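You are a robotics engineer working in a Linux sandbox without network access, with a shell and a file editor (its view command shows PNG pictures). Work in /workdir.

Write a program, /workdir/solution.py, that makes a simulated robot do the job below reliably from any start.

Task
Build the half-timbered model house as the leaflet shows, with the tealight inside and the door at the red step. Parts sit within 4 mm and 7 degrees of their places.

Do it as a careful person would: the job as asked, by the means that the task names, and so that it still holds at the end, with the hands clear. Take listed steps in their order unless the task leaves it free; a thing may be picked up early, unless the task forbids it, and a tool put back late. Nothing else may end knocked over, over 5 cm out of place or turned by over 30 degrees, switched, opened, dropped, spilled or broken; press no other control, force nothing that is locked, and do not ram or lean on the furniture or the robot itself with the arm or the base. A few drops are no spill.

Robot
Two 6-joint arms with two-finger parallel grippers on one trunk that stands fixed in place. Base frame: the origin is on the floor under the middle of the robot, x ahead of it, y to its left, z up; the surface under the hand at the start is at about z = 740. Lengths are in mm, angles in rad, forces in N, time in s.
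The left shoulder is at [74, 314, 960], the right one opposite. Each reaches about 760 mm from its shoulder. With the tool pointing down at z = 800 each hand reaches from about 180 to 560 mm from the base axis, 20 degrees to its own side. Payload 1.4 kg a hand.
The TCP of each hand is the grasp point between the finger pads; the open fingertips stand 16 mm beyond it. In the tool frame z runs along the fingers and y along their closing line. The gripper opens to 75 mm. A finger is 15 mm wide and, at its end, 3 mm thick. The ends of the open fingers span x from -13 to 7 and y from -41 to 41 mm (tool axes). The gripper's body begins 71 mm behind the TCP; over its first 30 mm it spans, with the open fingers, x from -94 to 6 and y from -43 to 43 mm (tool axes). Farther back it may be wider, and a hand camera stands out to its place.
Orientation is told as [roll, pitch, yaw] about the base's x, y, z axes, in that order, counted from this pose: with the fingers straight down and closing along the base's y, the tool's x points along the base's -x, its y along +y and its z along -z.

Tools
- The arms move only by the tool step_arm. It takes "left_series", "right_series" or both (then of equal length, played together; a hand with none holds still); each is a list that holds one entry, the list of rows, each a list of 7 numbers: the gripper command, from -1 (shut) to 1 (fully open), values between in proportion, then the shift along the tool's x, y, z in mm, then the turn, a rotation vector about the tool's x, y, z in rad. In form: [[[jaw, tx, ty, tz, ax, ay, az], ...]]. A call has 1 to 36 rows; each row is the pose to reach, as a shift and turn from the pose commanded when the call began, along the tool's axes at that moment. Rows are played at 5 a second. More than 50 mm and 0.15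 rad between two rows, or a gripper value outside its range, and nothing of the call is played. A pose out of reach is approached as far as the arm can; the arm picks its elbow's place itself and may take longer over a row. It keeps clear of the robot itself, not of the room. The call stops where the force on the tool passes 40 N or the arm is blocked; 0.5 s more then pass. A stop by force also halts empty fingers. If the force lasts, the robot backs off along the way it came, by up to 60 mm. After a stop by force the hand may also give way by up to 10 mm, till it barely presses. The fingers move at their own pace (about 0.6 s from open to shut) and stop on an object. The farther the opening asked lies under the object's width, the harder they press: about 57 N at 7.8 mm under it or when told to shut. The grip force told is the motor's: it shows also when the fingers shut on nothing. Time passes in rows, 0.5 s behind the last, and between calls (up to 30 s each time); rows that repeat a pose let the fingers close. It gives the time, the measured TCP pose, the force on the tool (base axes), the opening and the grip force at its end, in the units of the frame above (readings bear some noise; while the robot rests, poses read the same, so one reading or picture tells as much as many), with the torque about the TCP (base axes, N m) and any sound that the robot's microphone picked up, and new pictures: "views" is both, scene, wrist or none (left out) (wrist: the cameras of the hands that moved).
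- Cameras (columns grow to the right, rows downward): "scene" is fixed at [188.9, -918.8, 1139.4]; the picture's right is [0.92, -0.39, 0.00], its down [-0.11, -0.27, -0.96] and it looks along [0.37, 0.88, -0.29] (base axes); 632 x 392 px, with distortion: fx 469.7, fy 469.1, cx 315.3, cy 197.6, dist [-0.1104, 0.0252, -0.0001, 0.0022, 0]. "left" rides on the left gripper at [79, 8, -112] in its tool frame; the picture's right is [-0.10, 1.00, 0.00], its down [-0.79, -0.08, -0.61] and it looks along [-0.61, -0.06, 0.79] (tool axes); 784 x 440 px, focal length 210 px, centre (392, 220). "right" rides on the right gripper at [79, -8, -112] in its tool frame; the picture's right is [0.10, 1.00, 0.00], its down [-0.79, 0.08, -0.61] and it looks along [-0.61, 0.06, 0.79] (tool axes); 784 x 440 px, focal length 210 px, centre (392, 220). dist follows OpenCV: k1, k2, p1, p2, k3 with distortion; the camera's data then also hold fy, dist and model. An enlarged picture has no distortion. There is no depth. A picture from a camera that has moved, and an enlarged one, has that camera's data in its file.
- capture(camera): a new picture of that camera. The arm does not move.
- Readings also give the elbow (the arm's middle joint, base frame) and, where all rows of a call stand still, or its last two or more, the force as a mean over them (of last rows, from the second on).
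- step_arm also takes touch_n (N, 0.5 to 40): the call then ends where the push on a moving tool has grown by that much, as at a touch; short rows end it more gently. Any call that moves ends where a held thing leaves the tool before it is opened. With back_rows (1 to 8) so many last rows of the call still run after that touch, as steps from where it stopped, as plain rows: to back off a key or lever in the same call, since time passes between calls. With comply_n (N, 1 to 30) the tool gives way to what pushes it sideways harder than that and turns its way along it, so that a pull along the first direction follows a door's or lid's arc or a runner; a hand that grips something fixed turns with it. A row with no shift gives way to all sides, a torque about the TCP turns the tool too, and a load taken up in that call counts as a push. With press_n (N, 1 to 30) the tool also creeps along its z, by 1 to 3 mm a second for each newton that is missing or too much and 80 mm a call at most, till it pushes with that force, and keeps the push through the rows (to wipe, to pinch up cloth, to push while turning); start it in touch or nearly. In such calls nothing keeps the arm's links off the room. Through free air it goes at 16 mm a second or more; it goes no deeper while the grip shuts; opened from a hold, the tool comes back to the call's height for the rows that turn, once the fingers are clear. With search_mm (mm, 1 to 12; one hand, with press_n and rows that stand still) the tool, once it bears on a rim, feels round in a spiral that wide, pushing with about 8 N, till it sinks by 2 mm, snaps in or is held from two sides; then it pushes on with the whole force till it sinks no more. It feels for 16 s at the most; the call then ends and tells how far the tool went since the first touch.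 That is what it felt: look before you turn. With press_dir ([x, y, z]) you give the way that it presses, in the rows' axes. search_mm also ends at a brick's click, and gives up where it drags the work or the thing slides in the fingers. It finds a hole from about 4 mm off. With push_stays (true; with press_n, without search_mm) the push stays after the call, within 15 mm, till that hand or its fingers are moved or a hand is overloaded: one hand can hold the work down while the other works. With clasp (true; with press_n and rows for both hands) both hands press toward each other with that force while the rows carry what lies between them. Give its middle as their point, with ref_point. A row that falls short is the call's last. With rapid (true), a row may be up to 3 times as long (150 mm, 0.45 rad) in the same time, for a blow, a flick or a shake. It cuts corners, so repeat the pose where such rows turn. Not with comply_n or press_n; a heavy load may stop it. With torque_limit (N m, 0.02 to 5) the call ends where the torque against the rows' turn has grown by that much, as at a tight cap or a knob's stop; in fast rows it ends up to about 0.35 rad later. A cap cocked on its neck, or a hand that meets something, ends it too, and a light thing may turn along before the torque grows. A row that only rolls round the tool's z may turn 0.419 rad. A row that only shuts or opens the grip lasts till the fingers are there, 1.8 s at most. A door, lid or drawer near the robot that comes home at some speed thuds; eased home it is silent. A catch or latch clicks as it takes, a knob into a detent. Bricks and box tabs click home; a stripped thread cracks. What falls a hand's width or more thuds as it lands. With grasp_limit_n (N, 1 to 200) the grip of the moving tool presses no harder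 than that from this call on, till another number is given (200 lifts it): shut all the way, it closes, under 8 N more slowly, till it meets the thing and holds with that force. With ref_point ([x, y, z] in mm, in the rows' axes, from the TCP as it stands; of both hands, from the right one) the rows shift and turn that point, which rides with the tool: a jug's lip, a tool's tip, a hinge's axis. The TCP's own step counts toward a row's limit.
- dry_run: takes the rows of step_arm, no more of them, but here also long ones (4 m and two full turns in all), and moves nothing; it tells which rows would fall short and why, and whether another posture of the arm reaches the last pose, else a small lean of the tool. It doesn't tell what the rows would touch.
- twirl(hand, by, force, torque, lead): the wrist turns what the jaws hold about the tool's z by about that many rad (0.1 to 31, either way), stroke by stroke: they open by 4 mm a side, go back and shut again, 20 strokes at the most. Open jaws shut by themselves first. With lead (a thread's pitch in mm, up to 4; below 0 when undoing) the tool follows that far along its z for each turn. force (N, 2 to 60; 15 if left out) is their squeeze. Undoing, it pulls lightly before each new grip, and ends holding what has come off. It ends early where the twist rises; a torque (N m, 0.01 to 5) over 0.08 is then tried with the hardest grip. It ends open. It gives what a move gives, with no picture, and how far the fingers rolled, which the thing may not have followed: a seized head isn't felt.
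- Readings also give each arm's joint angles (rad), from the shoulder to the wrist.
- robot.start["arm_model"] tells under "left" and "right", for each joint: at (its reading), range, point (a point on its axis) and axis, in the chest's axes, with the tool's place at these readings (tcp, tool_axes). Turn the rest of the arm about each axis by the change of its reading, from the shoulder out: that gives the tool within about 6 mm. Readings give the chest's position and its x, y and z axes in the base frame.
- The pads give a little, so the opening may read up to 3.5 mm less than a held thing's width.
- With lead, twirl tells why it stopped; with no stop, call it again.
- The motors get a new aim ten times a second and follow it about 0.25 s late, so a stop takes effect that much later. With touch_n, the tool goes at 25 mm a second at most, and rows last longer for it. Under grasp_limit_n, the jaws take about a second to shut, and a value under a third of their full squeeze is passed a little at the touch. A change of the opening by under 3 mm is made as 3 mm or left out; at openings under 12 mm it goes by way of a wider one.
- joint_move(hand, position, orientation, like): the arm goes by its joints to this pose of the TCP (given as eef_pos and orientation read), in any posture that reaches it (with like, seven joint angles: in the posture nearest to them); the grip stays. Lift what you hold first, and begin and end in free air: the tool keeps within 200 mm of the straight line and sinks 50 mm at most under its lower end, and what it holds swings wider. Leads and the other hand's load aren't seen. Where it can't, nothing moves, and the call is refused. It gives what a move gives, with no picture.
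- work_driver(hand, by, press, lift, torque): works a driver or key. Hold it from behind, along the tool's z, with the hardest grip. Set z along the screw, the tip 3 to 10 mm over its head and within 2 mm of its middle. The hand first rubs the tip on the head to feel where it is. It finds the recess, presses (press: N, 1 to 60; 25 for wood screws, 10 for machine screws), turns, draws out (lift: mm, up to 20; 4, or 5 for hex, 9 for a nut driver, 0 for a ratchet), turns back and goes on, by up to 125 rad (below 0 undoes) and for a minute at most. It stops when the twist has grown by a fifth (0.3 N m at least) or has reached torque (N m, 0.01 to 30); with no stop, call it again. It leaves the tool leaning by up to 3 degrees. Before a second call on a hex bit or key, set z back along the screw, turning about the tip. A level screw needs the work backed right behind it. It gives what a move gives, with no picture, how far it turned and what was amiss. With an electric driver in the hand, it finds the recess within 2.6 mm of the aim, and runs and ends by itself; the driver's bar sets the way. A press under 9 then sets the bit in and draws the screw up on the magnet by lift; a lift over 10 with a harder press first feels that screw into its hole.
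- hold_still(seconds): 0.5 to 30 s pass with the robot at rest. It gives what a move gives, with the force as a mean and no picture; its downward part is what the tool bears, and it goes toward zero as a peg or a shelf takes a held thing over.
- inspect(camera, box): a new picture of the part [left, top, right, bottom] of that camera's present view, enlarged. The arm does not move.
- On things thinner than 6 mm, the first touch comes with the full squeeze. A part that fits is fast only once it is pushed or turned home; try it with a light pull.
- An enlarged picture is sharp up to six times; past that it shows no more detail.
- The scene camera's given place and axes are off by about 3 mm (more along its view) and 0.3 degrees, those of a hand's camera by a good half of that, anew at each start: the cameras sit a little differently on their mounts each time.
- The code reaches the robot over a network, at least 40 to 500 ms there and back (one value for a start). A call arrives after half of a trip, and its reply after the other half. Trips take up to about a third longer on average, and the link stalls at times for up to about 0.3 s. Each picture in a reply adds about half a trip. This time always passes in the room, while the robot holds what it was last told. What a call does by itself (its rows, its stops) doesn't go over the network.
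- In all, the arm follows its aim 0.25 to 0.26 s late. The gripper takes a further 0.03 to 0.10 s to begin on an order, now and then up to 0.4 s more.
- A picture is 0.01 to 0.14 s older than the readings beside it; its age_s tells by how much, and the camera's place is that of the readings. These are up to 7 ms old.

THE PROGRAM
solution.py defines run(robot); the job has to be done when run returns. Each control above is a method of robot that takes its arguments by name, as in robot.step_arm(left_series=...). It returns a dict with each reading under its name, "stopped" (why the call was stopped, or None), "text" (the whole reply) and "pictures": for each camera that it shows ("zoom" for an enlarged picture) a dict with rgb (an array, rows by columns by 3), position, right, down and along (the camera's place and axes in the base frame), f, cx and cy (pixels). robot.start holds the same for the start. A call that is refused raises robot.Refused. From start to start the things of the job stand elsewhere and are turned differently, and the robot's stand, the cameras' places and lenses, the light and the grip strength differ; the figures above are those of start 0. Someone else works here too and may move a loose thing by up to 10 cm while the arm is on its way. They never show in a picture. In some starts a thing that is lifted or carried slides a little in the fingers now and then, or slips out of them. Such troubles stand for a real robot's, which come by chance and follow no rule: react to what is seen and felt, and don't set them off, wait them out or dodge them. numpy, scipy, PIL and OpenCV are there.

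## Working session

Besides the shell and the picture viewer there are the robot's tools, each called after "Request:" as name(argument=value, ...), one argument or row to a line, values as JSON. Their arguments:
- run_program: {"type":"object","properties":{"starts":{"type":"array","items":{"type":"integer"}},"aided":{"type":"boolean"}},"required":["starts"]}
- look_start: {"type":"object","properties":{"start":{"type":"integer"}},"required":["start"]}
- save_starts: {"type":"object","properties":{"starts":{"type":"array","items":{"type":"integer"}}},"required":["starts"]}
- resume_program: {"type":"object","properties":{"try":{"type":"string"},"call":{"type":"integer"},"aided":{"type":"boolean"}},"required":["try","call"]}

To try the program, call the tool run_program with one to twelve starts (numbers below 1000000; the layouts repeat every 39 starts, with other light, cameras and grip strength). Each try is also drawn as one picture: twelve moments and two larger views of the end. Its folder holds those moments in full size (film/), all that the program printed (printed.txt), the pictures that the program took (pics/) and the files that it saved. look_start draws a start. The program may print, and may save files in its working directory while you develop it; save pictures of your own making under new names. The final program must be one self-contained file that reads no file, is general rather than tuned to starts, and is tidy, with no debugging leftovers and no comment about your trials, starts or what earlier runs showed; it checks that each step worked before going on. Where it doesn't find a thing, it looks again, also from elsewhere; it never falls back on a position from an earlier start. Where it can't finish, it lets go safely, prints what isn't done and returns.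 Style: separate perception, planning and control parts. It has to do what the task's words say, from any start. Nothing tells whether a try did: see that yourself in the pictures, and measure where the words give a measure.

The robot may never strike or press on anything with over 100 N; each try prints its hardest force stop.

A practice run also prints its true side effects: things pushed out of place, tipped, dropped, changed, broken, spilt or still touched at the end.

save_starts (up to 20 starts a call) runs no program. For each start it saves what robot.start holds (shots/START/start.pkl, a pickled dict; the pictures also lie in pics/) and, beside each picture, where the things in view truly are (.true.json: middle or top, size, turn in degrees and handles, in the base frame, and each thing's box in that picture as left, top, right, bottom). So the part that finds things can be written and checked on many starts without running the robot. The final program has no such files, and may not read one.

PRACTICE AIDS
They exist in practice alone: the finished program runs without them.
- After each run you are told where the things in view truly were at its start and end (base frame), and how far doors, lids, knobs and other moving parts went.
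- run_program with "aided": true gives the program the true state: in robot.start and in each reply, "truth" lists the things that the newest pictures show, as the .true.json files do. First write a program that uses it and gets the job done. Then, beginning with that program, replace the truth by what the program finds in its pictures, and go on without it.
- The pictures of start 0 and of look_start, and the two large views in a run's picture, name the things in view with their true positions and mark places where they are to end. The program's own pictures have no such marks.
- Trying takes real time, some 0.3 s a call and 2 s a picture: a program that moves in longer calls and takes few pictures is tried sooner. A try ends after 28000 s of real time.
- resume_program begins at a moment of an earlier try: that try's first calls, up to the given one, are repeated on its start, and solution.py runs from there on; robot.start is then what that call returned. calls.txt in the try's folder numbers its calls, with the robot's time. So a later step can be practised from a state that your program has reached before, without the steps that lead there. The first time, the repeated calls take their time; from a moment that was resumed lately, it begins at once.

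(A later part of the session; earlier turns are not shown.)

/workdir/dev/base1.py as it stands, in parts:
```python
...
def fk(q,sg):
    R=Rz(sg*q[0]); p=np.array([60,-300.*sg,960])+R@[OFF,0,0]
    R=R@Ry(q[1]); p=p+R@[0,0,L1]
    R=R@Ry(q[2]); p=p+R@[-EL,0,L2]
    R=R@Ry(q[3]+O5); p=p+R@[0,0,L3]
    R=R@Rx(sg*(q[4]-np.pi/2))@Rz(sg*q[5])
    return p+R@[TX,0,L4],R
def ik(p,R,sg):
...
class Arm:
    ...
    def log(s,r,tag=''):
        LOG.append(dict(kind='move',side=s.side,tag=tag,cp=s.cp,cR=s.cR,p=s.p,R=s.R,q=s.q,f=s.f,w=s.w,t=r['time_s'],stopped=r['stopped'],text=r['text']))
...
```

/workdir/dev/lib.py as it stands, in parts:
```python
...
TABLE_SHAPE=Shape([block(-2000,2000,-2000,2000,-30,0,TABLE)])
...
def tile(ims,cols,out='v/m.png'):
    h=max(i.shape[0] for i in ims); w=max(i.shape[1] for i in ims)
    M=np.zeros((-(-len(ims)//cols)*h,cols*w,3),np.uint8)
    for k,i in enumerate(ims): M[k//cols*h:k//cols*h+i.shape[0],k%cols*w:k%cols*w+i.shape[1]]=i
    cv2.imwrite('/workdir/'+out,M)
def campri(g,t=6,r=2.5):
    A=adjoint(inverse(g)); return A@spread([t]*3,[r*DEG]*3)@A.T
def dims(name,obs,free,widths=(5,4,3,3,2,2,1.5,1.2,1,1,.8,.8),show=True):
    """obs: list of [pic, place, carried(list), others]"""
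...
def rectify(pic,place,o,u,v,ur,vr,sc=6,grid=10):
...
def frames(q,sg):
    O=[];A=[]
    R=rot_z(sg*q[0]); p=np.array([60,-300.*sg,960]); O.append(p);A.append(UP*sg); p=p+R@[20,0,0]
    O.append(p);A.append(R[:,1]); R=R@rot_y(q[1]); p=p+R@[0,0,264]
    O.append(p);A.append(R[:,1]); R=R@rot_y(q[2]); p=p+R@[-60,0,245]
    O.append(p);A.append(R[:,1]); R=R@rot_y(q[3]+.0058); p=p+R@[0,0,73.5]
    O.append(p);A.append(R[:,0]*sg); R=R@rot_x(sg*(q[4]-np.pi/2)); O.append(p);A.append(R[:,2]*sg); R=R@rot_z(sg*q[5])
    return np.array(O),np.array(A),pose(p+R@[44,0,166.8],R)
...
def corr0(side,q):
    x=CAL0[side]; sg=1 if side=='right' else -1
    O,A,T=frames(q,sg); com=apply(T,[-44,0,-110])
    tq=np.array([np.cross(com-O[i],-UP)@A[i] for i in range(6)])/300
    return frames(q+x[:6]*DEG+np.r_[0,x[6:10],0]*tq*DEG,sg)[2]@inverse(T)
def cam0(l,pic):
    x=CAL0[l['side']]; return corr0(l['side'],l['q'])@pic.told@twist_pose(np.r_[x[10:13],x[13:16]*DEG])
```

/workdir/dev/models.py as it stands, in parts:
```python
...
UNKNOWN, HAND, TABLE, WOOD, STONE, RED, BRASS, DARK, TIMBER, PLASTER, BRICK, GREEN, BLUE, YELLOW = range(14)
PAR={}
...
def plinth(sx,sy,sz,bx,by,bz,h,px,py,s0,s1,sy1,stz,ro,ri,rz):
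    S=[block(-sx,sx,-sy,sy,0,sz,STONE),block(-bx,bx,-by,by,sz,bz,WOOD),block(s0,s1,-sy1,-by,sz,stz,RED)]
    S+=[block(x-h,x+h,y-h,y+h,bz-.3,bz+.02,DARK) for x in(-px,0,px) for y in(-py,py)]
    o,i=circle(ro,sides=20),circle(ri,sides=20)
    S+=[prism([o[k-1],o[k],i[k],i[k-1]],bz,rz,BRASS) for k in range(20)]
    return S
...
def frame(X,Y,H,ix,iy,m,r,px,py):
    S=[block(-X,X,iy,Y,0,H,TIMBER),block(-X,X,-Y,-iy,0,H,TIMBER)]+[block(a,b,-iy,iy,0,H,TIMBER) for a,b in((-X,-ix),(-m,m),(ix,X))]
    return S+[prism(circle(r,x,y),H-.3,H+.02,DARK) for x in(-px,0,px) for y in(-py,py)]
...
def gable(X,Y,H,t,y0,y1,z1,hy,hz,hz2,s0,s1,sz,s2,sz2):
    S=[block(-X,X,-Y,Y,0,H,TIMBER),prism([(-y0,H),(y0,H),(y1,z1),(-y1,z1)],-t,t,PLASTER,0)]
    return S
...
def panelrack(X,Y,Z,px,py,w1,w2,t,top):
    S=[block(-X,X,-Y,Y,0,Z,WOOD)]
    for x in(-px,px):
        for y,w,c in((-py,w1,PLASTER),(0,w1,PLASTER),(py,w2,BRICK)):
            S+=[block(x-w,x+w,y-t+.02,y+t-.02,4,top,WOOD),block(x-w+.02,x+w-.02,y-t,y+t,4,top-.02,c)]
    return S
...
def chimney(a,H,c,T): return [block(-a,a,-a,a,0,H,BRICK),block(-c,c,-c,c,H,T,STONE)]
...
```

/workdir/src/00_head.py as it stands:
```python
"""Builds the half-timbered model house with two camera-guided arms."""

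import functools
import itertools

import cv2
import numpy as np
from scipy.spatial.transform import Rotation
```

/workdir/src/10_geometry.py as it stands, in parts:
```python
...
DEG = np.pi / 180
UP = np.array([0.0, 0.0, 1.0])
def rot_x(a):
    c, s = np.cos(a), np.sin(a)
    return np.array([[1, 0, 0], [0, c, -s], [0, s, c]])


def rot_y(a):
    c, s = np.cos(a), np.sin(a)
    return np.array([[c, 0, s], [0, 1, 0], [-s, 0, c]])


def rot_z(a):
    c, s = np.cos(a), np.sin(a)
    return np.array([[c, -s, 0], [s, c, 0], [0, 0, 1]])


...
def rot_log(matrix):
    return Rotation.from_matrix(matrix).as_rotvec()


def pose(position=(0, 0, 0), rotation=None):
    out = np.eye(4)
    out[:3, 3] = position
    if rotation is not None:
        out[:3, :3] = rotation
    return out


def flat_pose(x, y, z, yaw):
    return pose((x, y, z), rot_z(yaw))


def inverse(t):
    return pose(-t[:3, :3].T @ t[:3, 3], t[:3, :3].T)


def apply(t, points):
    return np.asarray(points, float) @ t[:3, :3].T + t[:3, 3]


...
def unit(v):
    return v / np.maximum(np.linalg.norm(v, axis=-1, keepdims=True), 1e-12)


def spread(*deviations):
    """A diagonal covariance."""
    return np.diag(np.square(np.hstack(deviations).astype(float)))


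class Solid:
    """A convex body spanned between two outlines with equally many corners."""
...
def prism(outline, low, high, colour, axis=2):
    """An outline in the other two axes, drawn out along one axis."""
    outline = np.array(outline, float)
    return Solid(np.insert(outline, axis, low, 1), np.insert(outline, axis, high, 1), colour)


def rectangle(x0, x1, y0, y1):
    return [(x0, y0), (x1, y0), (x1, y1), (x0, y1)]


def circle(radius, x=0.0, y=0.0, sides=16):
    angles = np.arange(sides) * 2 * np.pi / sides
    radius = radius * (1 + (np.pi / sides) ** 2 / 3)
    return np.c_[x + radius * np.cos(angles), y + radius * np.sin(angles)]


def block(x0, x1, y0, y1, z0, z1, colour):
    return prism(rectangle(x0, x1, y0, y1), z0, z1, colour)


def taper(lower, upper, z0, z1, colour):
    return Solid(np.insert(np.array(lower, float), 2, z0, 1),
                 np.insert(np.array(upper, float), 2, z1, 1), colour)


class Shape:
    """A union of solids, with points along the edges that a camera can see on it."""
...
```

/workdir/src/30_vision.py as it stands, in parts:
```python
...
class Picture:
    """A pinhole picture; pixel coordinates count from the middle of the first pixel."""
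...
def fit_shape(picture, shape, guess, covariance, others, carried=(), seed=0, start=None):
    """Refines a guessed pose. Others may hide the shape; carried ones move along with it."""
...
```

```bash
cd /workdir; cat > /tmp/t.py <<'E'
exec(open('/workdir/dev/base1.py').read())
np.set_printoptions(suppress=True,precision=1,linewidth=160)
for s in (0,5):
  O=pickle.load(open(f'/workdir/runs/011_start{s}/log.pkl','rb'))
  for side,sg in(('left',-1),('right',1)):
    for tag in 'ABCDEF':
        L=[o for o in O if o['side']==side and o['tag']==tag][1:]
        E=np.array([ik(o['p'],o['R'],sg)-o['target'] for o in L])*1e3
        P=np.array([o['p']+o['R']@[0,0,80]-(lambda pr:pr[0]+pr[1]@[0,0,80])(fk(o['target'],sg)) for o in L])
        print(s,side[0],tag,'mean',E.mean(0),'sd',E.std(0),'tip sd',P.std(0))
O=pickle.load(open(f'/workdir/runs/011_start0/log.pkl','rb'))
for o in [o for o in O if o['side']=='left' and o['tag']=='ramp'][::2]:
    print((o['target']-O[-2]['target'])*1e3,(o['q']-o['target'])*1e3,o['f'],o['m']*100)
E
python3 /tmp/t.py
```

```text
0 l A mean [-0.1 -4.1  2.3  2.1  0.3 -0.9] sd [3.3 4.7 5.1 4.1 3.1 3.5] tip sd [1.6 1.4 2.1]
0 l B mean [ 0.1 -0.6 -0.6 -1.1  0.2  0.3] sd [2.5 4.4 9.6 4.9 4.2 2.9] tip sd [2.  1.1 1.3]
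0 l C mean [ 0.9  1.9  1.8  1.3  2.9 -0.3] sd [1.1 2.4 2.1 2.2 1.5 1.6] tip sd [0.4 0.4 0.7]
0 l D mean [-0.  -2.2  9.6 -4.4 -2.7 -0.6] sd [0.7 2.4 5.7 3.8 1.4 2.3] tip sd [0.7 0.3 0.9]
0 l E mean [ 1.8 -3.3  3.6  1.1  4.4  3.1] sd [1.9 3.2 5.8 3.8 2.3 1.9] tip sd [0.6 1.  1. ]
0 l F mean [0.3 1.5 2.2 0.4 3.  0.3] sd [1.2 2.3 3.7 3.8 1.6 2.1] tip sd [0.6 0.8 0.4]
0 r A mean [ 1.  -6.   3.   1.4  0.4  2.9] sd [2.9 3.1 4.9 3.4 4.3 3.5] tip sd [1.6 1.3 1.8]
0 r B mean [ 1.1  0.9  2.5 -2.7  1.1 -0.3] sd [2.7 2.6 3.6 2.9 5.3 2.8] tip sd [1.3 1.4 1.4]
0 r C mean [ 0.1  2.9  2.5 -1.5  1.9 -0. ] sd [1.2 2.5 3.7 3.3 1.4 2. ] tip sd [0.5 0.7 0.8]
0 r D mean [-0.7 -0.7  6.2 -2.3 -0.4 -2. ] sd [1.  2.1 4.  3.5 3.1 2.1] tip sd [1.  0.8 1.4]
0 r E mean [ 1.7 -0.   1.1  0.1  5.9  2.3] sd [2.4 3.5 4.7 3.4 3.1 2.5] tip sd [0.7 1.1 0.5]
0 r F mean [-0.2  2.3  1.4 -0.   0.8  0.2] sd [1.6 2.7 3.2 2.7 2.1 2.5] tip sd [0.7 0.7 1. ]
5 l A mean [-1.1 -4.6  1.9  1.9 -2.8 -0.5] sd [3.7 4.2 3.4 4.  3.5 3.7] tip sd [1.4 1.3 1.6]
5 l B mean [-0.   2.9 -1.9  0.3  0.1  1. ] sd [2.4 3.7 9.  4.7 4.4 3.6] tip sd [3.3 1.2 1.5]
5 l C mean [-0.6  0.4  2.3  0.7  0.8 -0.9] sd [1.5 3.3 5.5 4.1 1.3 2.5] tip sd [1.3 0.6 0.8]
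5 l D mean [-0.3  1.   2.6  0.6 -0.7 -1.1] sd [1.6 4.  4.5 3.2 1.4 1.9] tip sd [1.2 0.8 1.1]
5 l E mean [ 1.4 -0.5 -1.7  1.7  3.8  1.8] sd [2.  5.5 9.  5.5 1.8 2.2] tip sd [1.3 0.7 1. ]
5 l F mean [-0.6  3.4 -1.4  0.9  1.3 -0.3] sd [1.4 5.  9.9 6.1 1.6 2.6] tip sd [1.1 0.8 1.3]
5 r A mean [-0.6 -9.6  6.6 -1.1  0.9  1.9] sd [1.6 3.7 4.3 2.8 3.9 4.5] tip sd [1.4 1.2 1.7]
5 r B mean [-2.   0.4  3.8 -5.6 -0.5 -2.2] sd [2.4 2.2 5.5 3.  3.  3.2] tip sd [1.9 1.6 1.6]
5 r C mean [ 0.   3.  -1.3  3.2  0.5  0.6] sd [1.6 1.8 3.3 3.3 1.5 2.4] tip sd [0.6 0.5 0.9]
5 r D mean [-0.5  0.8  6.7 -0.4 -0.  -0.6] sd [1.3 3.1 5.2 4.1 1.5 1.2] tip sd [0.8 0.9 0.5]
5 r E mean [ 1.9 -2.4  0.6  1.3  4.7  2.2] sd [2.4 3.2 4.9 3.2 2.5 2.5] tip sd [0.9 1.1 1.1]
5 r F mean [-1.8  2.1 -1.   3.9  0.7 -0.4] sd [2.5 2.5 4.5 3.9 1.8 2.7] tip sd [0.6 1.2 0.9]
[ 18.  48. -39.  24.  30.  24.] [ 1.8  7.9 -1.   9.2  5.2  3.8] [-1.   0.7 -1.2] [ 0. -3.  3.]
[ 20.4  54.4 -44.2  27.2  34.   27.2] [-0.6  1.5  6.2  4.   1.2  0.6] [-0.5 -0.4 -0.8] [ 1. -1.  1.]
[ 22.8  60.8 -49.4  30.4  38.   30.4] [-1.  -2.9  9.4  4.8 -2.8 -2.6] [-1.1  0.6 -0.4] [-2. -6.  1.]
[ 25.2  67.2 -54.6  33.6  42.   33.6] [-1.4 -9.3 12.6  1.6 -2.8 -5.8] [-1.5  0.3 -0.1] [-1. -1. -2.]
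[ 27.6  73.6 -59.8  36.8  46.   36.8] [ -2.8 -15.7  17.8  -1.6  -6.8  -7. ] [-0.9  0.4 -0.1] [-3.  3. -2.]
[ 30.  80. -65.  40.  50.  40.] [ -5.2 -15.1  16.    0.2  -9.8  -6.2] [-2.2  1.8 -0.2] [0. 0. 0.]
[ 32.4  86.4 -70.2  43.2  54.   43.2] [ -7.6 -12.5  11.2   0.  -11.8  -9.4] [-0.9  0.9 -0.2] [-3.  1.  1.]
[ 34.8  92.8 -75.4  46.4  58.   46.4] [ -3.  -16.9  16.4  -1.2  -5.8  -9.6] [-3.7  1.7 -0.4] [-6.  3. -6.]
[ 34.8  92.8 -75.4  46.4  58.   46.4] [-3.  -8.9  3.4  3.8 -5.8 -4.6] [-3.4  1.3 -1.8] [-1. -3. -3.]
[ 32.4  86.4 -70.2  43.2  54.   43.2] [-0.6 -4.5  0.2  2.  -1.8 -1.4] [ 0.3 -0.7  0.5] [-1.  1. -1.]
[ 30.  80. -65.  40.  50.  40.] [ 0.8  3.9 -5.   7.2  2.2  1.8] [-1.6  0.2 -0.8] [ 0. -2.  1.]
[ 27.6  73.6 -59.8  36.8  46.   36.8] [ 1.2  8.3 -5.2  8.4  3.2  4. ] [ 1.9 -0.6  1.7] [ 0. -1. -3.]
[ 25.2  67.2 -54.6  33.6  42.   33.6] [ 1.6 14.7 -6.4  9.6  5.2  1.2] [ 2.3 -2.3  0.9] [ 5. -1.  6.]
[ 22.8  60.8 -49.4  30.4  38.   30.4] [ 2.  13.1  2.4  2.8  8.2  4.4] [ 1.8 -0.9  0.4] [ 3. -4.  1.]
[ 20.4  54.4 -44.2  27.2  34.   27.2] [ 4.4 15.5 -0.8  8.  12.2  7.6] [ 0.8 -0.4  0.2] [ 5. -1.  0.]
[ 18.  48. -39.  24.  30.  24.] [ 1.8 18.9 -6.   9.2  5.2  3.8] [ 2.8 -1.5 -0.1] [3. 1. 4.]
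[ 15.6  41.6 -33.8  20.8  26.   20.8] [  3.2  21.3 -11.2  12.4   7.2   7. ] [ 3.2 -2.2  0.1] [3. 3. 3.]
[ 13.2  35.2 -28.6  17.6  22.   17.6] [  3.6  20.7 -13.4  11.6   8.2   3.2] [ 4.7 -2.4  1.4] [ 9.  0. -5.]
[ 10.8  28.8 -23.4  14.4  18.   14.4] [ 4.  19.1 -8.6 11.8 10.2  6.4] [ 0.4 -0.6 -0.9] [0. 3. 2.]
[  8.4  22.4 -18.2  11.2  14.   11.2] [ -0.6  21.5 -11.8  15.    4.2   6.6] [ 2.4 -1.4  1.5] [ 5. -1.  1.]
[  6.  16. -13.   8.  10.   8.] [  1.8  20.9 -15.   18.2   8.2   5.8] [ 1.6 -0.5  0.5] [2. 0. 4.]
[ 3.6  9.6 -7.8  4.8  6.   4.8] [ 2.2 15.3 -4.2  7.4 10.2  4. ] [ 2.  -1.1  1. ] [ 3. -2.  2.]
[ 1.2  3.2 -2.6  1.6  2.   1.6] [ 4.6 16.7 -6.4  8.6 14.2  9.2] [ 2.3 -1.8  0.6] [3. 0. 1.]
```

```bash
cd /workdir; ls -la /tmp/*.pkl; cat > /tmp/t.py <<'E'
exec(open('/workdir/dev/lib.py').read())
R=pickle.load(open('/tmp/racks.pkl','rb')) if 0 else None
L=pickle.load(open('/workdir/runs/007_start0/log.pkl','rb'))
P=[l for l in L if l['kind']=='pic']
print([(i,p['tag']) for i,p in enumerate(P)])
PAR['panelrack'].update(X=100,Y=60,Z=17,w1=30.9,w2=38.45)
sh=panelrack(); W=flat_pose(458.6,305.3,740,-100*DEG)
ims=[]
for l in P:
    if 'panels' not in l['tag']: continue
    pic=Picture(l['pic']); cam=cam0(l,pic); g=inverse(cam)@W
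    f=fit_shape(pic,sh,g,campri(g,5,1),[(TABLE_SHAPE,inverse(cam)@pose((0,0,740)))])
    c=inverse(f.place)[:3,3]; print(l['tag'],f.quality,c)
    if f.quality<.4: continue
    sg=np.sign(c[1])
    row=[rectify(pic,f.place,(0,y+3*sg,4),(1,0,0),(0,0,1),(-98,98),(0,80),sc=3) for y in(-46,0,46)]
    ims+=row
tile(ims,3)
E
python3 /tmp/t.py
```

```text
-rw-r--r-- 1 agent agent    25717 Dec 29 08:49 /tmp/cal.pkl
-rw-r--r-- 1 agent agent 82799411 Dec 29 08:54 /tmp/racks.pkl
[(0, 'plinth'), (1, 'plinth'), (2, 'plinth'), (3, 'plinth'), (4, 'frame'), (5, 'frame'), (6, 'frame'), (7, 'gable'), (8, 'gable'), (9, 'gable'), (10, 'gable'), (11, 'roof'), (12, 'roof'), (13, 'roof'), (14, 'roof'), (15, 'chimney'), (16, 'chimney'), (17, 'ridge'), (18, 'ridge'), (19, 'ridge'), (20, 'posts'), (21, 'posts'), (22, 'posts'), (23, 'posts'), (24, 'post1'), (25, 'post1'), (26, 'panels'), (27, 'panels'), (28, 'panels'), (29, 'panels'), (30, 'tealight'), (31, 'tealight')]
panels 0.7957939666183573 [  0.561 -11.51  304.838]
panels 0.7309887597612614 [  -4.353 -214.89   253.478]
panels 0.8006804297410345 [-181.638  -67.047  272.216]
panels 0.6864003791723581 [190.525  -4.686 274.683]
```

View /workdir/v/m.png

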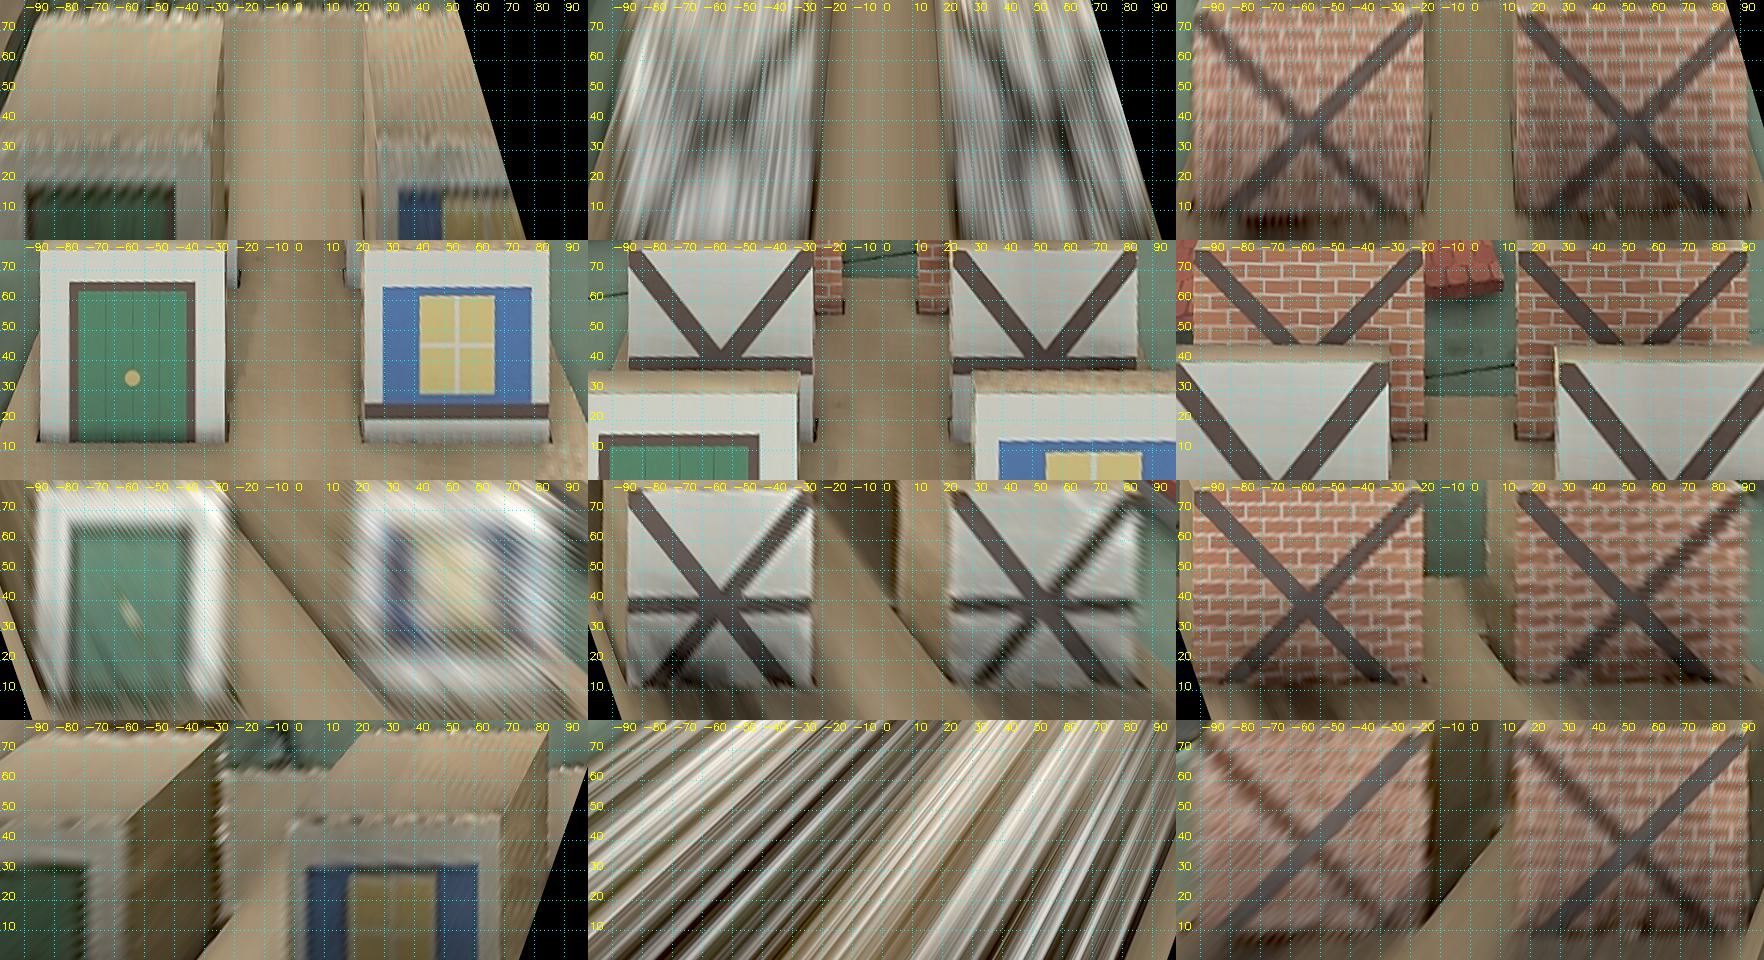

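```bash
cd /workdir; cat > /tmp/t.py <<'E'
exec(open('/workdir/dev/lib.py').read())
L=pickle.load(open('/workdir/runs/007_start0/log.pkl','rb'))
P=[l for l in L if l['kind']=='pic']
ims=[]
PAR['gable'].update(t=4,y0=70,y1=16,z1=66)
sh=gable(); W=flat_pose(415,-346,740,125*DEG)
for l in P[7:11]:
    pic=Picture(l['pic']); cam=cam0(l,pic); g=inverse(cam)@W
    f=fit_shape(pic,sh,g,campri(g,5,1),[(TABLE_SHAPE,inverse(cam)@pose((0,0,740)))])
    c=inverse(f.place)[:3,3]; print(l['tag'],f.quality,c)
    if abs(c[0])>90: ims.append(rectify(pic,f.place,(4*np.sign(c[0]),0,0),(0,1,0),(0,0,1),(-90,90),(-5,82),sc=5))
# tcp error of the calibration over the workspace
for side,sg in(('left',-1),('right',1)):
    for q in ([0,.3,1.4,1.4,1.57,0],[.4,.7,1.3,1.1,1.57,0],[0,1.1,.8,.5,1.57,0],[0,.5,2,.6,1.57,1.5]):
        q=np.array(q); T=frames(q,sg)[2]; print(side,T[:3,3].round(),(corr0(side,q)@T)[:3,3]-T[:3,3],rot_log(corr0(side,q)[:3,:3])/DEG)
for k in (15,16,12): ims.append(np.ascontiguousarray((255*(P[k]['pic']['rgb'][::-1,::-1,::-1]/255.)**.7).astype('u1')))
tile(ims,2)
E
python3 /tmp/t.py
```

```text
gable 0.8244623664513598 [  7.512  12.367 295.087]
gable 0.6634533051459046 [204.015   2.658 236.155]
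gable 0.8842882190122793 [ -2.948 180.368 257.029]
gable 0.6830096392668935 [-195.428    2.942  245.922]
left [373. 300. 998.] [ 0.565 -0.595 -2.582] [-0.77   0.145 -0.377]
left [431. 143. 873.] [-0.455 -0.069 -2.83 ] [-0.654  0.431 -0.377]
left [695. 300. 850.] [-0.005  0.695 -1.143] [-0.197  0.084 -0.73 ]
left [407. 256. 791.] [-3.654 -0.885 -2.744] [-0.772  0.439 -0.375]
right [ 373. -300.  998.] [ 2.183  2.226 -1.668] [-1.622 -2.94   1.889]
right [ 431. -143.  873.] [ 0.423  4.878 -1.237] [-0.56  -2.852  1.897]
right [ 695. -300.  850.] [3.531 9.843 2.406] [-1.6   -1.802  0.711]
right [ 407. -256.  791.] [-4.465  3.306  0.327] [-1.626 -2.478  1.896]
```

View /workdir/v/m.png

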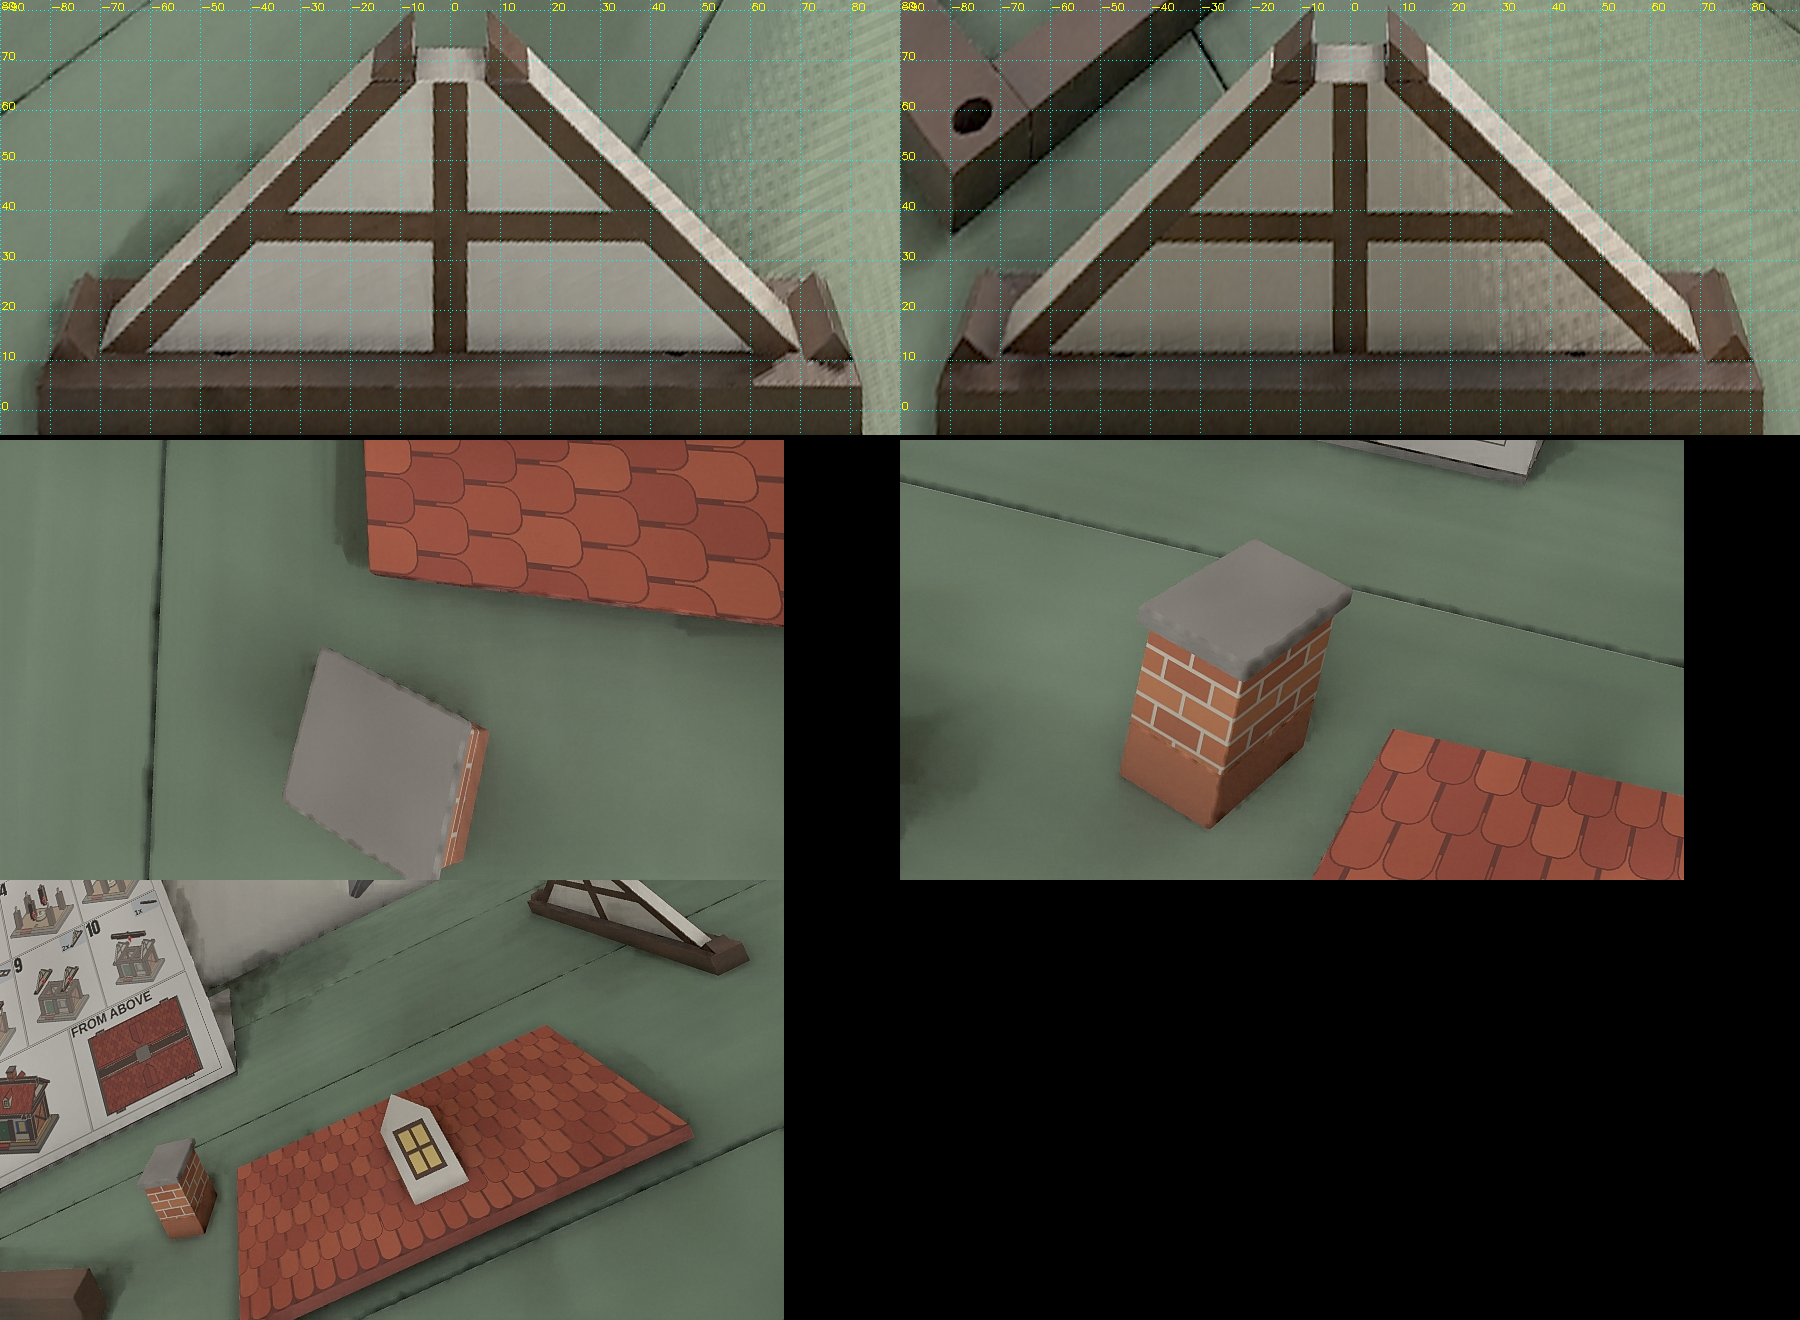

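```bash
cd /workdir; cat > /tmp/t.py <<'E'
exec(open('/workdir/dev/lib.py').read())
L=pickle.load(open('/workdir/runs/007_start0/log.pkl','rb'))
P=[l for l in L if l['kind']=='pic']
PAR['chimney'].update(a=11,H=31,c=13,T=35)
obs=[]
for k in (16,12,15):
    l=P[k]; pic=Picture(l['pic']); cam=cam0(l,pic); g=inverse(cam)@flat_pose(628,-65,740,-16.5*DEG)
    oth=[(TABLE_SHAPE,inverse(cam)@pose((0,0,740)))]
    f=fit_shape(pic,chimney(),g,spread([5,5,2],[.01,.01,.05]),oth); print(f.quality,(cam@f.place)[:3,3]); obs.append([pic,f.place,[],oth,spread([10,10,3],[.01,.01,.1])])
ims=dims('chimney',obs,['H','c','T'])
for o,k in zip(obs,(16,12,15)): print((cam0(P[k],o[0])@o[1])[:3,3])
tile(ims[:1],1)
E
python3 /tmp/t.py
cat > src/20_parts.py <<'E'
# ======================================================================
# The kit: what each part looks like, where it can be held, where it goes
# ======================================================================

COLOURS = {
    "unknown": (0, 0, 0), "hand": (30, 30, 30), "table": (70, 86, 64), "wood": (150, 115, 76),
    "stone": (82, 77, 71), "red": (108, 40, 31), "brass": (110, 78, 20), "dark": (14, 11, 9),
    "timber": (52, 37, 29), "plaster": (135, 130, 118), "brick": (104, 62, 45),
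    "green": (40, 80, 55), "blue": (38, 67, 117), "yellow": (157, 137, 71),
}
(UNKNOWN, HAND, TABLE, WOOD, STONE, RED, BRASS, DARK, TIMBER, PLASTER, BRICK, GREEN, BLUE,
 YELLOW) = range(len(COLOURS))

TABLE_Z = 740.0
BOARD_Z = 25.0
FRAME_Z = BOARD_Z + 78.0
GABLE_Z = FRAME_Z + 14.5
RIDGE_Z = GABLE_Z + 66.0
CHIMNEY_Z = RIDGE_Z + 22.0
SOCKETS = [(x, y) for x in (-75, 0, 75) for y in (-45, 45)]
ROOT_HALF = np.sqrt(0.5)


class Kind:
    """A kind of thing. A hold is a pad point, the closing direction, the width and a cost."""

    def __init__(self, name, solids, hull=None, turns=1, holds=(), stand=0.0):
        self.name = name
        self.shape = Shape(solids)
        self.hull = self.shape if hull is None else Shape(hull)
        self.turns = [flat_pose(0, 0, 0, 2 * np.pi * k / turns) for k in range(turns)]
        self.holds = holds
        self.stand = stand  # height of its origin over the table when it stands upright


def bar(a, b, width):
    """The outline of a strip between two points."""
    a, b = np.array(a, float), np.array(b, float)
    side = unit(np.array([a[1] - b[1], b[0] - a[0]])) * width / 2
    return [a - side, b - side, b + side, a + side]


def plinth_kind():
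    hull = [block(-105, 105, -75, 75, 0, 12.5, STONE), block(-88.6, 88.6, -58.5, 58.5, 12.5, BOARD_Z, WOOD),
            block(-60.5, -15, -73.3, -58.5, 12.5, 21.5, RED)]
    outer, inner = circle(23.1, sides=14), circle(19.7, sides=14)
    ring = [prism([outer[k - 1], outer[k], inner[k], inner[k - 1]], BOARD_Z, 28, BRASS) for k in range(14)]
    holes = [block(x - 5.55, x + 5.55, y - 5.55, y + 5.55, BOARD_Z - 0.3, BOARD_Z + 0.02, DARK)
             for x, y in SOCKETS]
    return Kind("plinth", hull + ring + holes, hull + [prism(circle(23.1, sides=8), BOARD_Z, 28, BRASS)])


def tealight_kind():
    body = prism(circle(19, sides=32), 0, 17.8, PLASTER)
    flame = [taper(circle(2.9, sides=10), circle(3.9, sides=10), 17.8, 22.5, BRASS),
             taper(circle(3.9, sides=10), circle(1.1, sides=10), 22.5, 32.5, BRASS)]
    hull = [prism(circle(18.8, sides=12), 0, 17.8, PLASTER), block(-3.5, 3.5, -3.5, 3.5, 17.8, 33, BRASS)]
    holds = [((0, 0, z), angle, 38, cost) for angle in np.arange(12) * np.pi / 12
             for z, cost in ((16.0, 0.0), (19.0, 0.6))]
    return Kind("tealight", [body] + flame, hull, 12, holds)


def post_kind(name, peg, corner):
    if corner:
        body = [(-10, 6, -10, 6), (6, 10, -10, -3.6), (-10, -3.6, 6, 10), (3.6, 10, 3.6, 10)]
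    else:
        body = [(-6, 6, -3.6, 3.6), (-10, 10, 3.6, 10), (-10, 10, -10, -3.6)]
    tenon = block(-5, 5, -5, 5, -10, 0, WOOD)
    top = 78 + peg
    solids = [block(*sides, 0, 78, TIMBER) for sides in body] + [
        tenon, prism(circle(4, sides=12), 78, top - 2, WOOD),
        taper(circle(4, sides=12), circle(2.7, sides=12), top - 2, top, WOOD)]
    hull = [block(-10, 10, -10, 10, 0, 78, TIMBER), tenon, prism(circle(4, sides=6), 78, top, WOOD)]
    holds = [((0, 0, z), angle, 20, cost) for angle in (0, np.pi / 2) for z, cost in ((60, 0.0), (68, 0.2))]
    return Kind(name, solids, hull, 1 if corner else 2, holds, 10.0)


def panel_kind(name, half, ground, prints):
    solids = [block(-half, half, -2.98, 2.98, 0, 77, WOOD), block(0.02 - half, half - 0.02, -3, 3, 0.02, 76.98, ground)]
    solids += [prism(outline, -3.01 - 0.01 * k, 3.01 + 0.01 * k, colour, 1)
               for k, (outline, colour) in enumerate(prints)]
    holds = [((x, 0, z), np.pi / 2, 6, abs(x) / 40 + cost) for x in (0, -8, 8, -15, 15)
             for z, cost in ((62, 0.0), (69, 0.4))]
    return Kind(name, solids, [block(-half, half, -3, 3, 0, 77, ground)], 2, holds)


def braces(half):
    return [(bar((-half * side, 2.5), (half * side, 74.5), 5.6), TIMBER) for side in (-1, 1)]


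def frame_kind():
    beams = [block(-85, 85, 35, 55, 0, 14.5, TIMBER), block(-85, 85, -55, -35, 0, 14.5, TIMBER)]
    beams += [block(x - 10, x + 10, -35, 35, 0, 14.5, TIMBER) for x in (-75, 0, 75)]
    holes = [prism(circle(4.55, x, y, 12), 14.2, 14.52, DARK) for x, y in SOCKETS]
    holds = [((0, y, z), 0, 20, abs(y) / 20 + cost) for y in (0, -12, 12) for z, cost in ((11.5, 0.0), (14.5, 0.6))]
    return Kind("timber frame", beams + holes, beams, 2, holds)


def gable_kind():
    beam = block(-10, 10, -80, 80, 0, 12, TIMBER)
    wall = prism([(-70, 12), (70, 12), (16, 66), (-16, 66)], -4, 4, PLASTER, 0)
    extras, prints = [], [rectangle(-3.3, 3.3, 12, 65.98), rectangle(-40, 40, 34, 39.8)]
    for s in (-1, 1):
        extras.append(prism([(7.5 * s, 66), (16 * s, 66), (7.5 * s, 74.3)], -4, 4, TIMBER, 0))
        extras.append(prism([(70 * s, 12), (80 * s, 12), (75 * s, 17)], -10, 10, TIMBER, 0))
        prints.append([(60.3 * s, 12), (69.9 * s, 12), (15.9 * s, 65.98), (6.3 * s, 65.98)])
    prints = [prism(outline, -4.02, 4.02, TIMBER, 0) for outline in prints]
    holds = [((0, 0, z), 0, 8, cost) for z, cost in ((50, 0.0), (58, 0.3))]
    return Kind("gable", [beam, wall] + extras + prints, [beam, wall] + extras, 2, holds)


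def ridge_kind():
    hull = [block(-100, 100, -6.9, 6.9, 0, 22, TIMBER),
            taper(rectangle(-68, 68, -6, 6), rectangle(-70.4, 70.4, -6, 6), -6, 0, TIMBER),
            block(-4, 4, -4, 4, 22, 30, WOOD)]
    tip = taper(rectangle(-4, 4, -4, 4), rectangle(-2.8, 2.8, -2.8, 2.8), 30, 32, WOOD)
    holds = [((0, 0, z), np.pi / 2, 13.8, cost) for z, cost in ((12, 0.0), (17, 0.3))]
    holds += [((0, 0, z), 0, 8, cost) for z, cost in ((32.5, 1.2), (34.5, 1.6))]
    return Kind("ridge beam", hull + [tip], hull + [tip], 2, holds, 6.0)


def roof_kind():
    def at(x, up, back=0.0):
        """A point of the dormer, up its front and back from it."""
        return x, -25.6 + ROOT_HALF * (up + back), 6 + ROOT_HALF * (up - back)

    def pane(half, low, high, proud, colour):
        outline = rectangle(-half, half, low, high)
        return Solid([at(*p, -proud) for p in outline], [at(*p, 0.2) for p in outline], colour)

    front = [(-13.1, 29.5), (13.1, 29.5), (0, 41.9)]
    hull = [block(-100, 100, -42.75, 42.75, 0, 6, RED),
            prism([at(0, 0)[1:], at(0, 29.5)[1:], at(0, 29.5, 29.5)[1:]], -13.1, 13.1, PLASTER, 0),
            Solid([at(*p, 0.05) for p in front], [at(*p, p[1]) for p in front], RED)]
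    prints = [Solid([at(*p) for p in front], [at(*p, 0.05) for p in front], PLASTER),
              pane(7.8, 7.7, 27.4, 0.02, TIMBER), pane(6.0, 9.5, 25.6, 0.04, YELLOW)]
    holds = [((0, -4.7, z), 0, 26.2, cost) for z, cost in ((16.5, 0.0), (19, 0.4))]
    return Kind("roof half", hull + prints, hull, 1, holds, 5.5)


def chimney_kind():
    solids = [block(-11, 11, -11, 11, 0, 32, BRICK), block(-13, 13, -13, 13, 32, 35, STONE)]
    holds = [((0, 0, z), angle, 26, cost) for angle in (0, np.pi / 2) for z, cost in ((27, 0.0),)]
    return Kind("chimney", solids, solids, 4, holds)


PLINTH, TEALIGHT, FRAME = plinth_kind(), tealight_kind(), frame_kind()
GABLE, RIDGE, ROOF, CHIMNEY = gable_kind(), ridge_kind(), roof_kind(), chimney_kind()
CORNER_POST, WALL_POST = post_kind("corner post", 26, True), post_kind("wall post", 14, False)
PLASTER_PANEL = panel_kind("plaster panel", 30.9, PLASTER,
                           braces(28.5) + [(rectangle(-30.85, 30.85, 35.5, 41), TIMBER)])
BRICK_PANEL = panel_kind("brick panel", 38.45, BRICK, braces(36))
DOOR_PANEL = panel_kind("door panel", 30.9, PLASTER,
                        [(rectangle(-21, 21, 0.1, 66), TIMBER), (rectangle(-18, 18, 0.1, 63), GREEN)])
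WINDOW_PANEL = panel_kind("window panel", 30.9, PLASTER,
                          [(rectangle(-24.7, 24.7, 25.5, 64), BLUE), (rectangle(-12.5, 12.5, 28.5, 61.5), YELLOW),
                           (rectangle(-30.85, 30.85, 20.5, 25.5), TIMBER)])
POST_RACK = Kind("post rack", [block(-75, 75, -48, 48, 0, 16, WOOD)], turns=2)
PANEL_RACK = Kind("panel rack", [block(-100, 100, -60, 60, 0, 16.7, WOOD)])
TABLE_TOP = Shape([block(-3000, 3000, -3000, 3000, TABLE_Z - 30, TABLE_Z, TABLE)])

RACKED = {
    POST_RACK: [(kind, flat_pose(x, y, 16, yaw * DEG)) for kind, x, y, yaw in (
        (CORNER_POST, -52, 26, 0), (CORNER_POST, 0, 26, -90), (CORNER_POST, 52, 26, 0),
        (CORNER_POST, -52, -26, -90), (WALL_POST, 0, -26, 0), (WALL_POST, 52, -26, -90))],
    PANEL_RACK: [(kind, pose((x, y, 4))) for kind, x, y in (
        (DOOR_PANEL, -54, -46), (WINDOW_PANEL, 54, -46), (PLASTER_PANEL, -54, 0),
        (PLASTER_PANEL, 54, 0), (BRICK_PANEL, -54, 46), (BRICK_PANEL, 54, 46))],
}


def roof_seat(yaw):
    """A roof half lies on the gables' slopes with its eave against their stops."""
    eave = pose((0, -70, GABLE_Z + 12), rot_x(45 * DEG))
    return flat_pose(0, 0, 0, yaw) @ eave @ pose((0, 42.75, 0))


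# The leaflet's steps: the parts of each, with their places on the plinth.
LEAFLET = [
    [(TEALIGHT, pose((0, 0, BOARD_Z)))],
    [(CORNER_POST, flat_pose(x, y, BOARD_Z, yaw * DEG))
     for x, y, yaw in ((-75, -45, 0), (75, -45, 90), (75, 45, 180), (-75, 45, -90))],
    [(WALL_POST, pose((0, y, BOARD_Z))) for y in (-45, 45)],
    [(PLASTER_PANEL, pose((x, 45, BOARD_Z))) for x in (-37.5, 37.5)],
    [(BRICK_PANEL, flat_pose(x, 0, BOARD_Z, 90 * DEG)) for x in (-75, 75)],
    [(WINDOW_PANEL, pose((37.5, -45, BOARD_Z))), (DOOR_PANEL, pose((-37.5, -45, BOARD_Z)))],
    [(FRAME, pose((0, 0, FRAME_Z)))],
    [(GABLE, pose((x, 0, GABLE_Z))) for x in (-75, 75)],
    [(RIDGE, pose((0, 0, RIDGE_Z)))],
    [(ROOF, roof_seat(yaw)) for yaw in (0, np.pi)],
    [(CHIMNEY, pose((0, 0, CHIMNEY_Z)))],
]
E
cat > src/25_arm.py <<'E'
# ======================================================================
# The robot: kinematics and bodies. Side is +1 for the right arm, -1 for the left
# ======================================================================

JOINT_LOW = np.array([-2.58, -1.535, 0.035, -1.535, 0.035, -2.059])
JOINT_HIGH = np.array([3.019, 2.059, 3.054, 1.535, 3.106, 2.059])
UPPER_ARM, FOREARM, ELBOW_SET, WRIST, WRIST_SKEW = 264.0, 245.0, 60.0, 73.5, 0.0058
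TCP = np.array([44.0, 0.0, 166.8])
FINGERS_DOWN = np.diag([-1.0, 1.0, -1.0])
PAD = 8.0  # from the TCP to the middle of the part of the fingers that grips
FULL_OPENING = 75.0


def arm_base(side):
    return np.array([60.0, -300.0 * side, 960.0])


def chain(q, side):
    """A point on each joint's axis, the axes, and the tool's pose."""
    turn = rot_z(side * q[0])
    points, axes = [arm_base(side)], [UP * side]
    point = points[0] + 20 * turn[:, 0]
    for angle, link in ((q[1], (0, 0, UPPER_ARM)), (q[2], (-ELBOW_SET, 0, FOREARM)),
                        (q[3] + WRIST_SKEW, (0, 0, WRIST))):
        points.append(point)
        axes.append(turn[:, 1])
        turn = turn @ rot_y(angle)
        point = point + turn @ link
    axes.append(turn[:, 0] * side)
    turn = turn @ rot_x(side * (q[4] - np.pi / 2))
    axes.append(turn[:, 2] * side)
    turn = turn @ rot_z(side * q[5])
    return np.array(points + [point, point]), np.array(axes), pose(point + turn @ TCP, turn)


def forward(q, side):
    return chain(q, side)[2]


def tool_jacobian(q, side):
    """Speed and spin of the TCP for each joint, in the base's axes."""
    points, axes, tool = chain(q, side)
    return np.vstack([np.cross(axes, tool[:3, 3] - points).T, axes.T])


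def joints_for(tools, side):
    """Joint angles for tool poses, and how far each stays from the limits (below 0: beyond)."""
    turn = tools[..., :3, :3]
    centre = tools[..., :3, 3] - turn @ TCP - arm_base(side)
    swing = np.arctan2(centre[..., 1], centre[..., 0])
    cos, sin = np.cos(swing)[..., None], np.sin(swing)[..., None]
    outward = cos * turn[..., 0, :] + sin * turn[..., 1, :]
    across = cos * turn[..., 1, :] - sin * turn[..., 0, :]
    pitch = np.arctan2(outward[..., 2], turn[..., 2, 2]) % (2 * np.pi)
    cos, sin = np.cos(pitch), np.sin(pitch)
    first = cos[..., None] * outward - sin[..., None] * turn[..., 2, :]
    tilt = np.arcsin(np.clip(-across[..., 2], -1, 1))
    roll = np.arctan2(-first[..., 1], first[..., 0])
    out = np.hypot(centre[..., 0], centre[..., 1]) - 20 - WRIST * sin
    up = centre[..., 2] - WRIST * cos
    lower = np.hypot(FOREARM, ELBOW_SET)
    bend_cos = (out ** 2 + up ** 2 - UPPER_ARM ** 2 - lower ** 2) / (2 * UPPER_ARM * lower)
    bend = np.arccos(np.clip(bend_cos, -1, 1))
    shoulder = np.arctan2(out, up) - np.arctan2(lower * np.sin(bend), UPPER_ARM + lower * np.cos(bend))
    elbow = bend + np.arctan2(ELBOW_SET, FOREARM)
    q = np.stack([side * swing, shoulder, elbow, pitch - shoulder - elbow - WRIST_SKEW,
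                  side * tilt + np.pi / 2, side * roll], -1)
    room = np.minimum(q - JOINT_LOW, JOINT_HIGH - q).min(-1)
    return q, np.minimum(room, 2.5 * (0.975 - bend_cos))


def finger_shape(sign, grow=0.0):
    sections = [(16 + grow, -7, 7, 3), (0, -17, 7.5, 6.5), (-27, -41, 9, 13), (-48, -76, 10, 21), (-62, -96, 10, 25)]
    outlines = [rectangle(x0 - grow, x1 + grow, -sign * grow, sign * (thick + grow)) for _, x0, x1, thick in sections]
    return Shape([taper(outlines[k + 1], outlines[k], sections[k + 1][0], sections[k][0], HAND)
                  for k in range(len(sections) - 1)])


FINGERS = {sign: finger_shape(sign) for sign in (-1, 1)}
FINGER_SHADES = {sign: finger_shape(sign, 1.5) for sign in (-1, 1)}
PALM = Shape([block(-96, 10, -48, 48, -92, -62, HAND), prism(circle(30, -44, 0, 8), -167, -92, HAND),
              block(-92, -68, -25, 25, -122, -92, HAND)])
CAMERA_MOUNT = Shape([block(72, 102, -23, 23, -138, -106, HAND), block(-20, 72, -15, 15, -133, -117, HAND)])


def hand_bodies(opening, fingers=FINGERS):
    """The hand's shapes with their poses in the tool's frame."""
    return [(PALM, np.eye(4))] + [(fingers[s], pose((0, s * opening / 2, 0))) for s in (-1, 1)]


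def link_balls(q, side):
    """Centres of balls that cover the arm from the shoulder to the hand."""
    points, _, tool = chain(q, side)
    knots = np.vstack([points[1:5], apply(tool, (-44, 0, -110))])
    shares = np.concatenate([np.linspace(0, 2, 10, endpoint=False), [2, 2.5, 3, 3.5, 4]])
    return np.stack([np.interp(shares, np.arange(5), knots[:, k]) for k in range(3)], 1)
E
python3 - <<'E'
import json,glob,pickle,numpy as np
np.set_printoptions(suppress=True,precision=4,linewidth=150)
S=[pickle.load(open(f'/workdir/shots/{i}/start.pkl','rb')) for i in range(40)]
print(S[0].keys())
print(np.array([s['chest position'] for s in S]).std(0), np.array([np.ravel(s['chest axes']) for s in S]).std(0))
print({k:v for k,v in S[0]['pictures']['scene'].items() if k!='rgb'})
E
```

```text
0.4329029197318845 [626.321 -67.457 747.022]
0.4678401865428891 [626.559 -65.284 743.752]
0.5368589186100402 [635.421 -62.747 740.17 ]
chimney H=28.33(0.26), c=12.63(0.09), T=34.98(0.24) match [np.float64(0.59), np.float64(0.59), np.float64(0.61)]
[620.158 -69.532 753.544]
[613.906 -71.594 754.706]
[632.601 -62.973 759.343]
dict_keys(['stopped', 'text', 'time_s', 'left_eef_pos', 'left_orientation', 'left_force', 'left_moment', 'left_width', 'left_grasp_force', 'left_joint angles', 'left_elbow', 'right_eef_pos', 'right_orientation', 'right_force', 'right_moment', 'right_width', 'right_grasp_force', 'right_joint angles', 'right_elbow', 'chest position', 'chest axes', 'pictures', 'arm_model'])
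[0.0997 0.1127 0.1012] [0.     0.0002 0.     0.0002 0.     0.     0.     0.     0.    ]
{'position': array([ 188.9, -918.8, 1139.4]), 'right': array([ 0.9223, -0.3865,  0.    ]), 'down': array([-0.1131, -0.2699, -0.9562]), 'along': array([ 0.3696,  0.8819, -0.2926]), 'f': 469.7, 'cx': 315.3, 'cy': 197.6, 'fy': 469.1, 'dist': array([-0.1104,  0.0252, -0.0001,  0.0022,  0.    ]), 'model': 'radial', 'age_s': 0.117}
```

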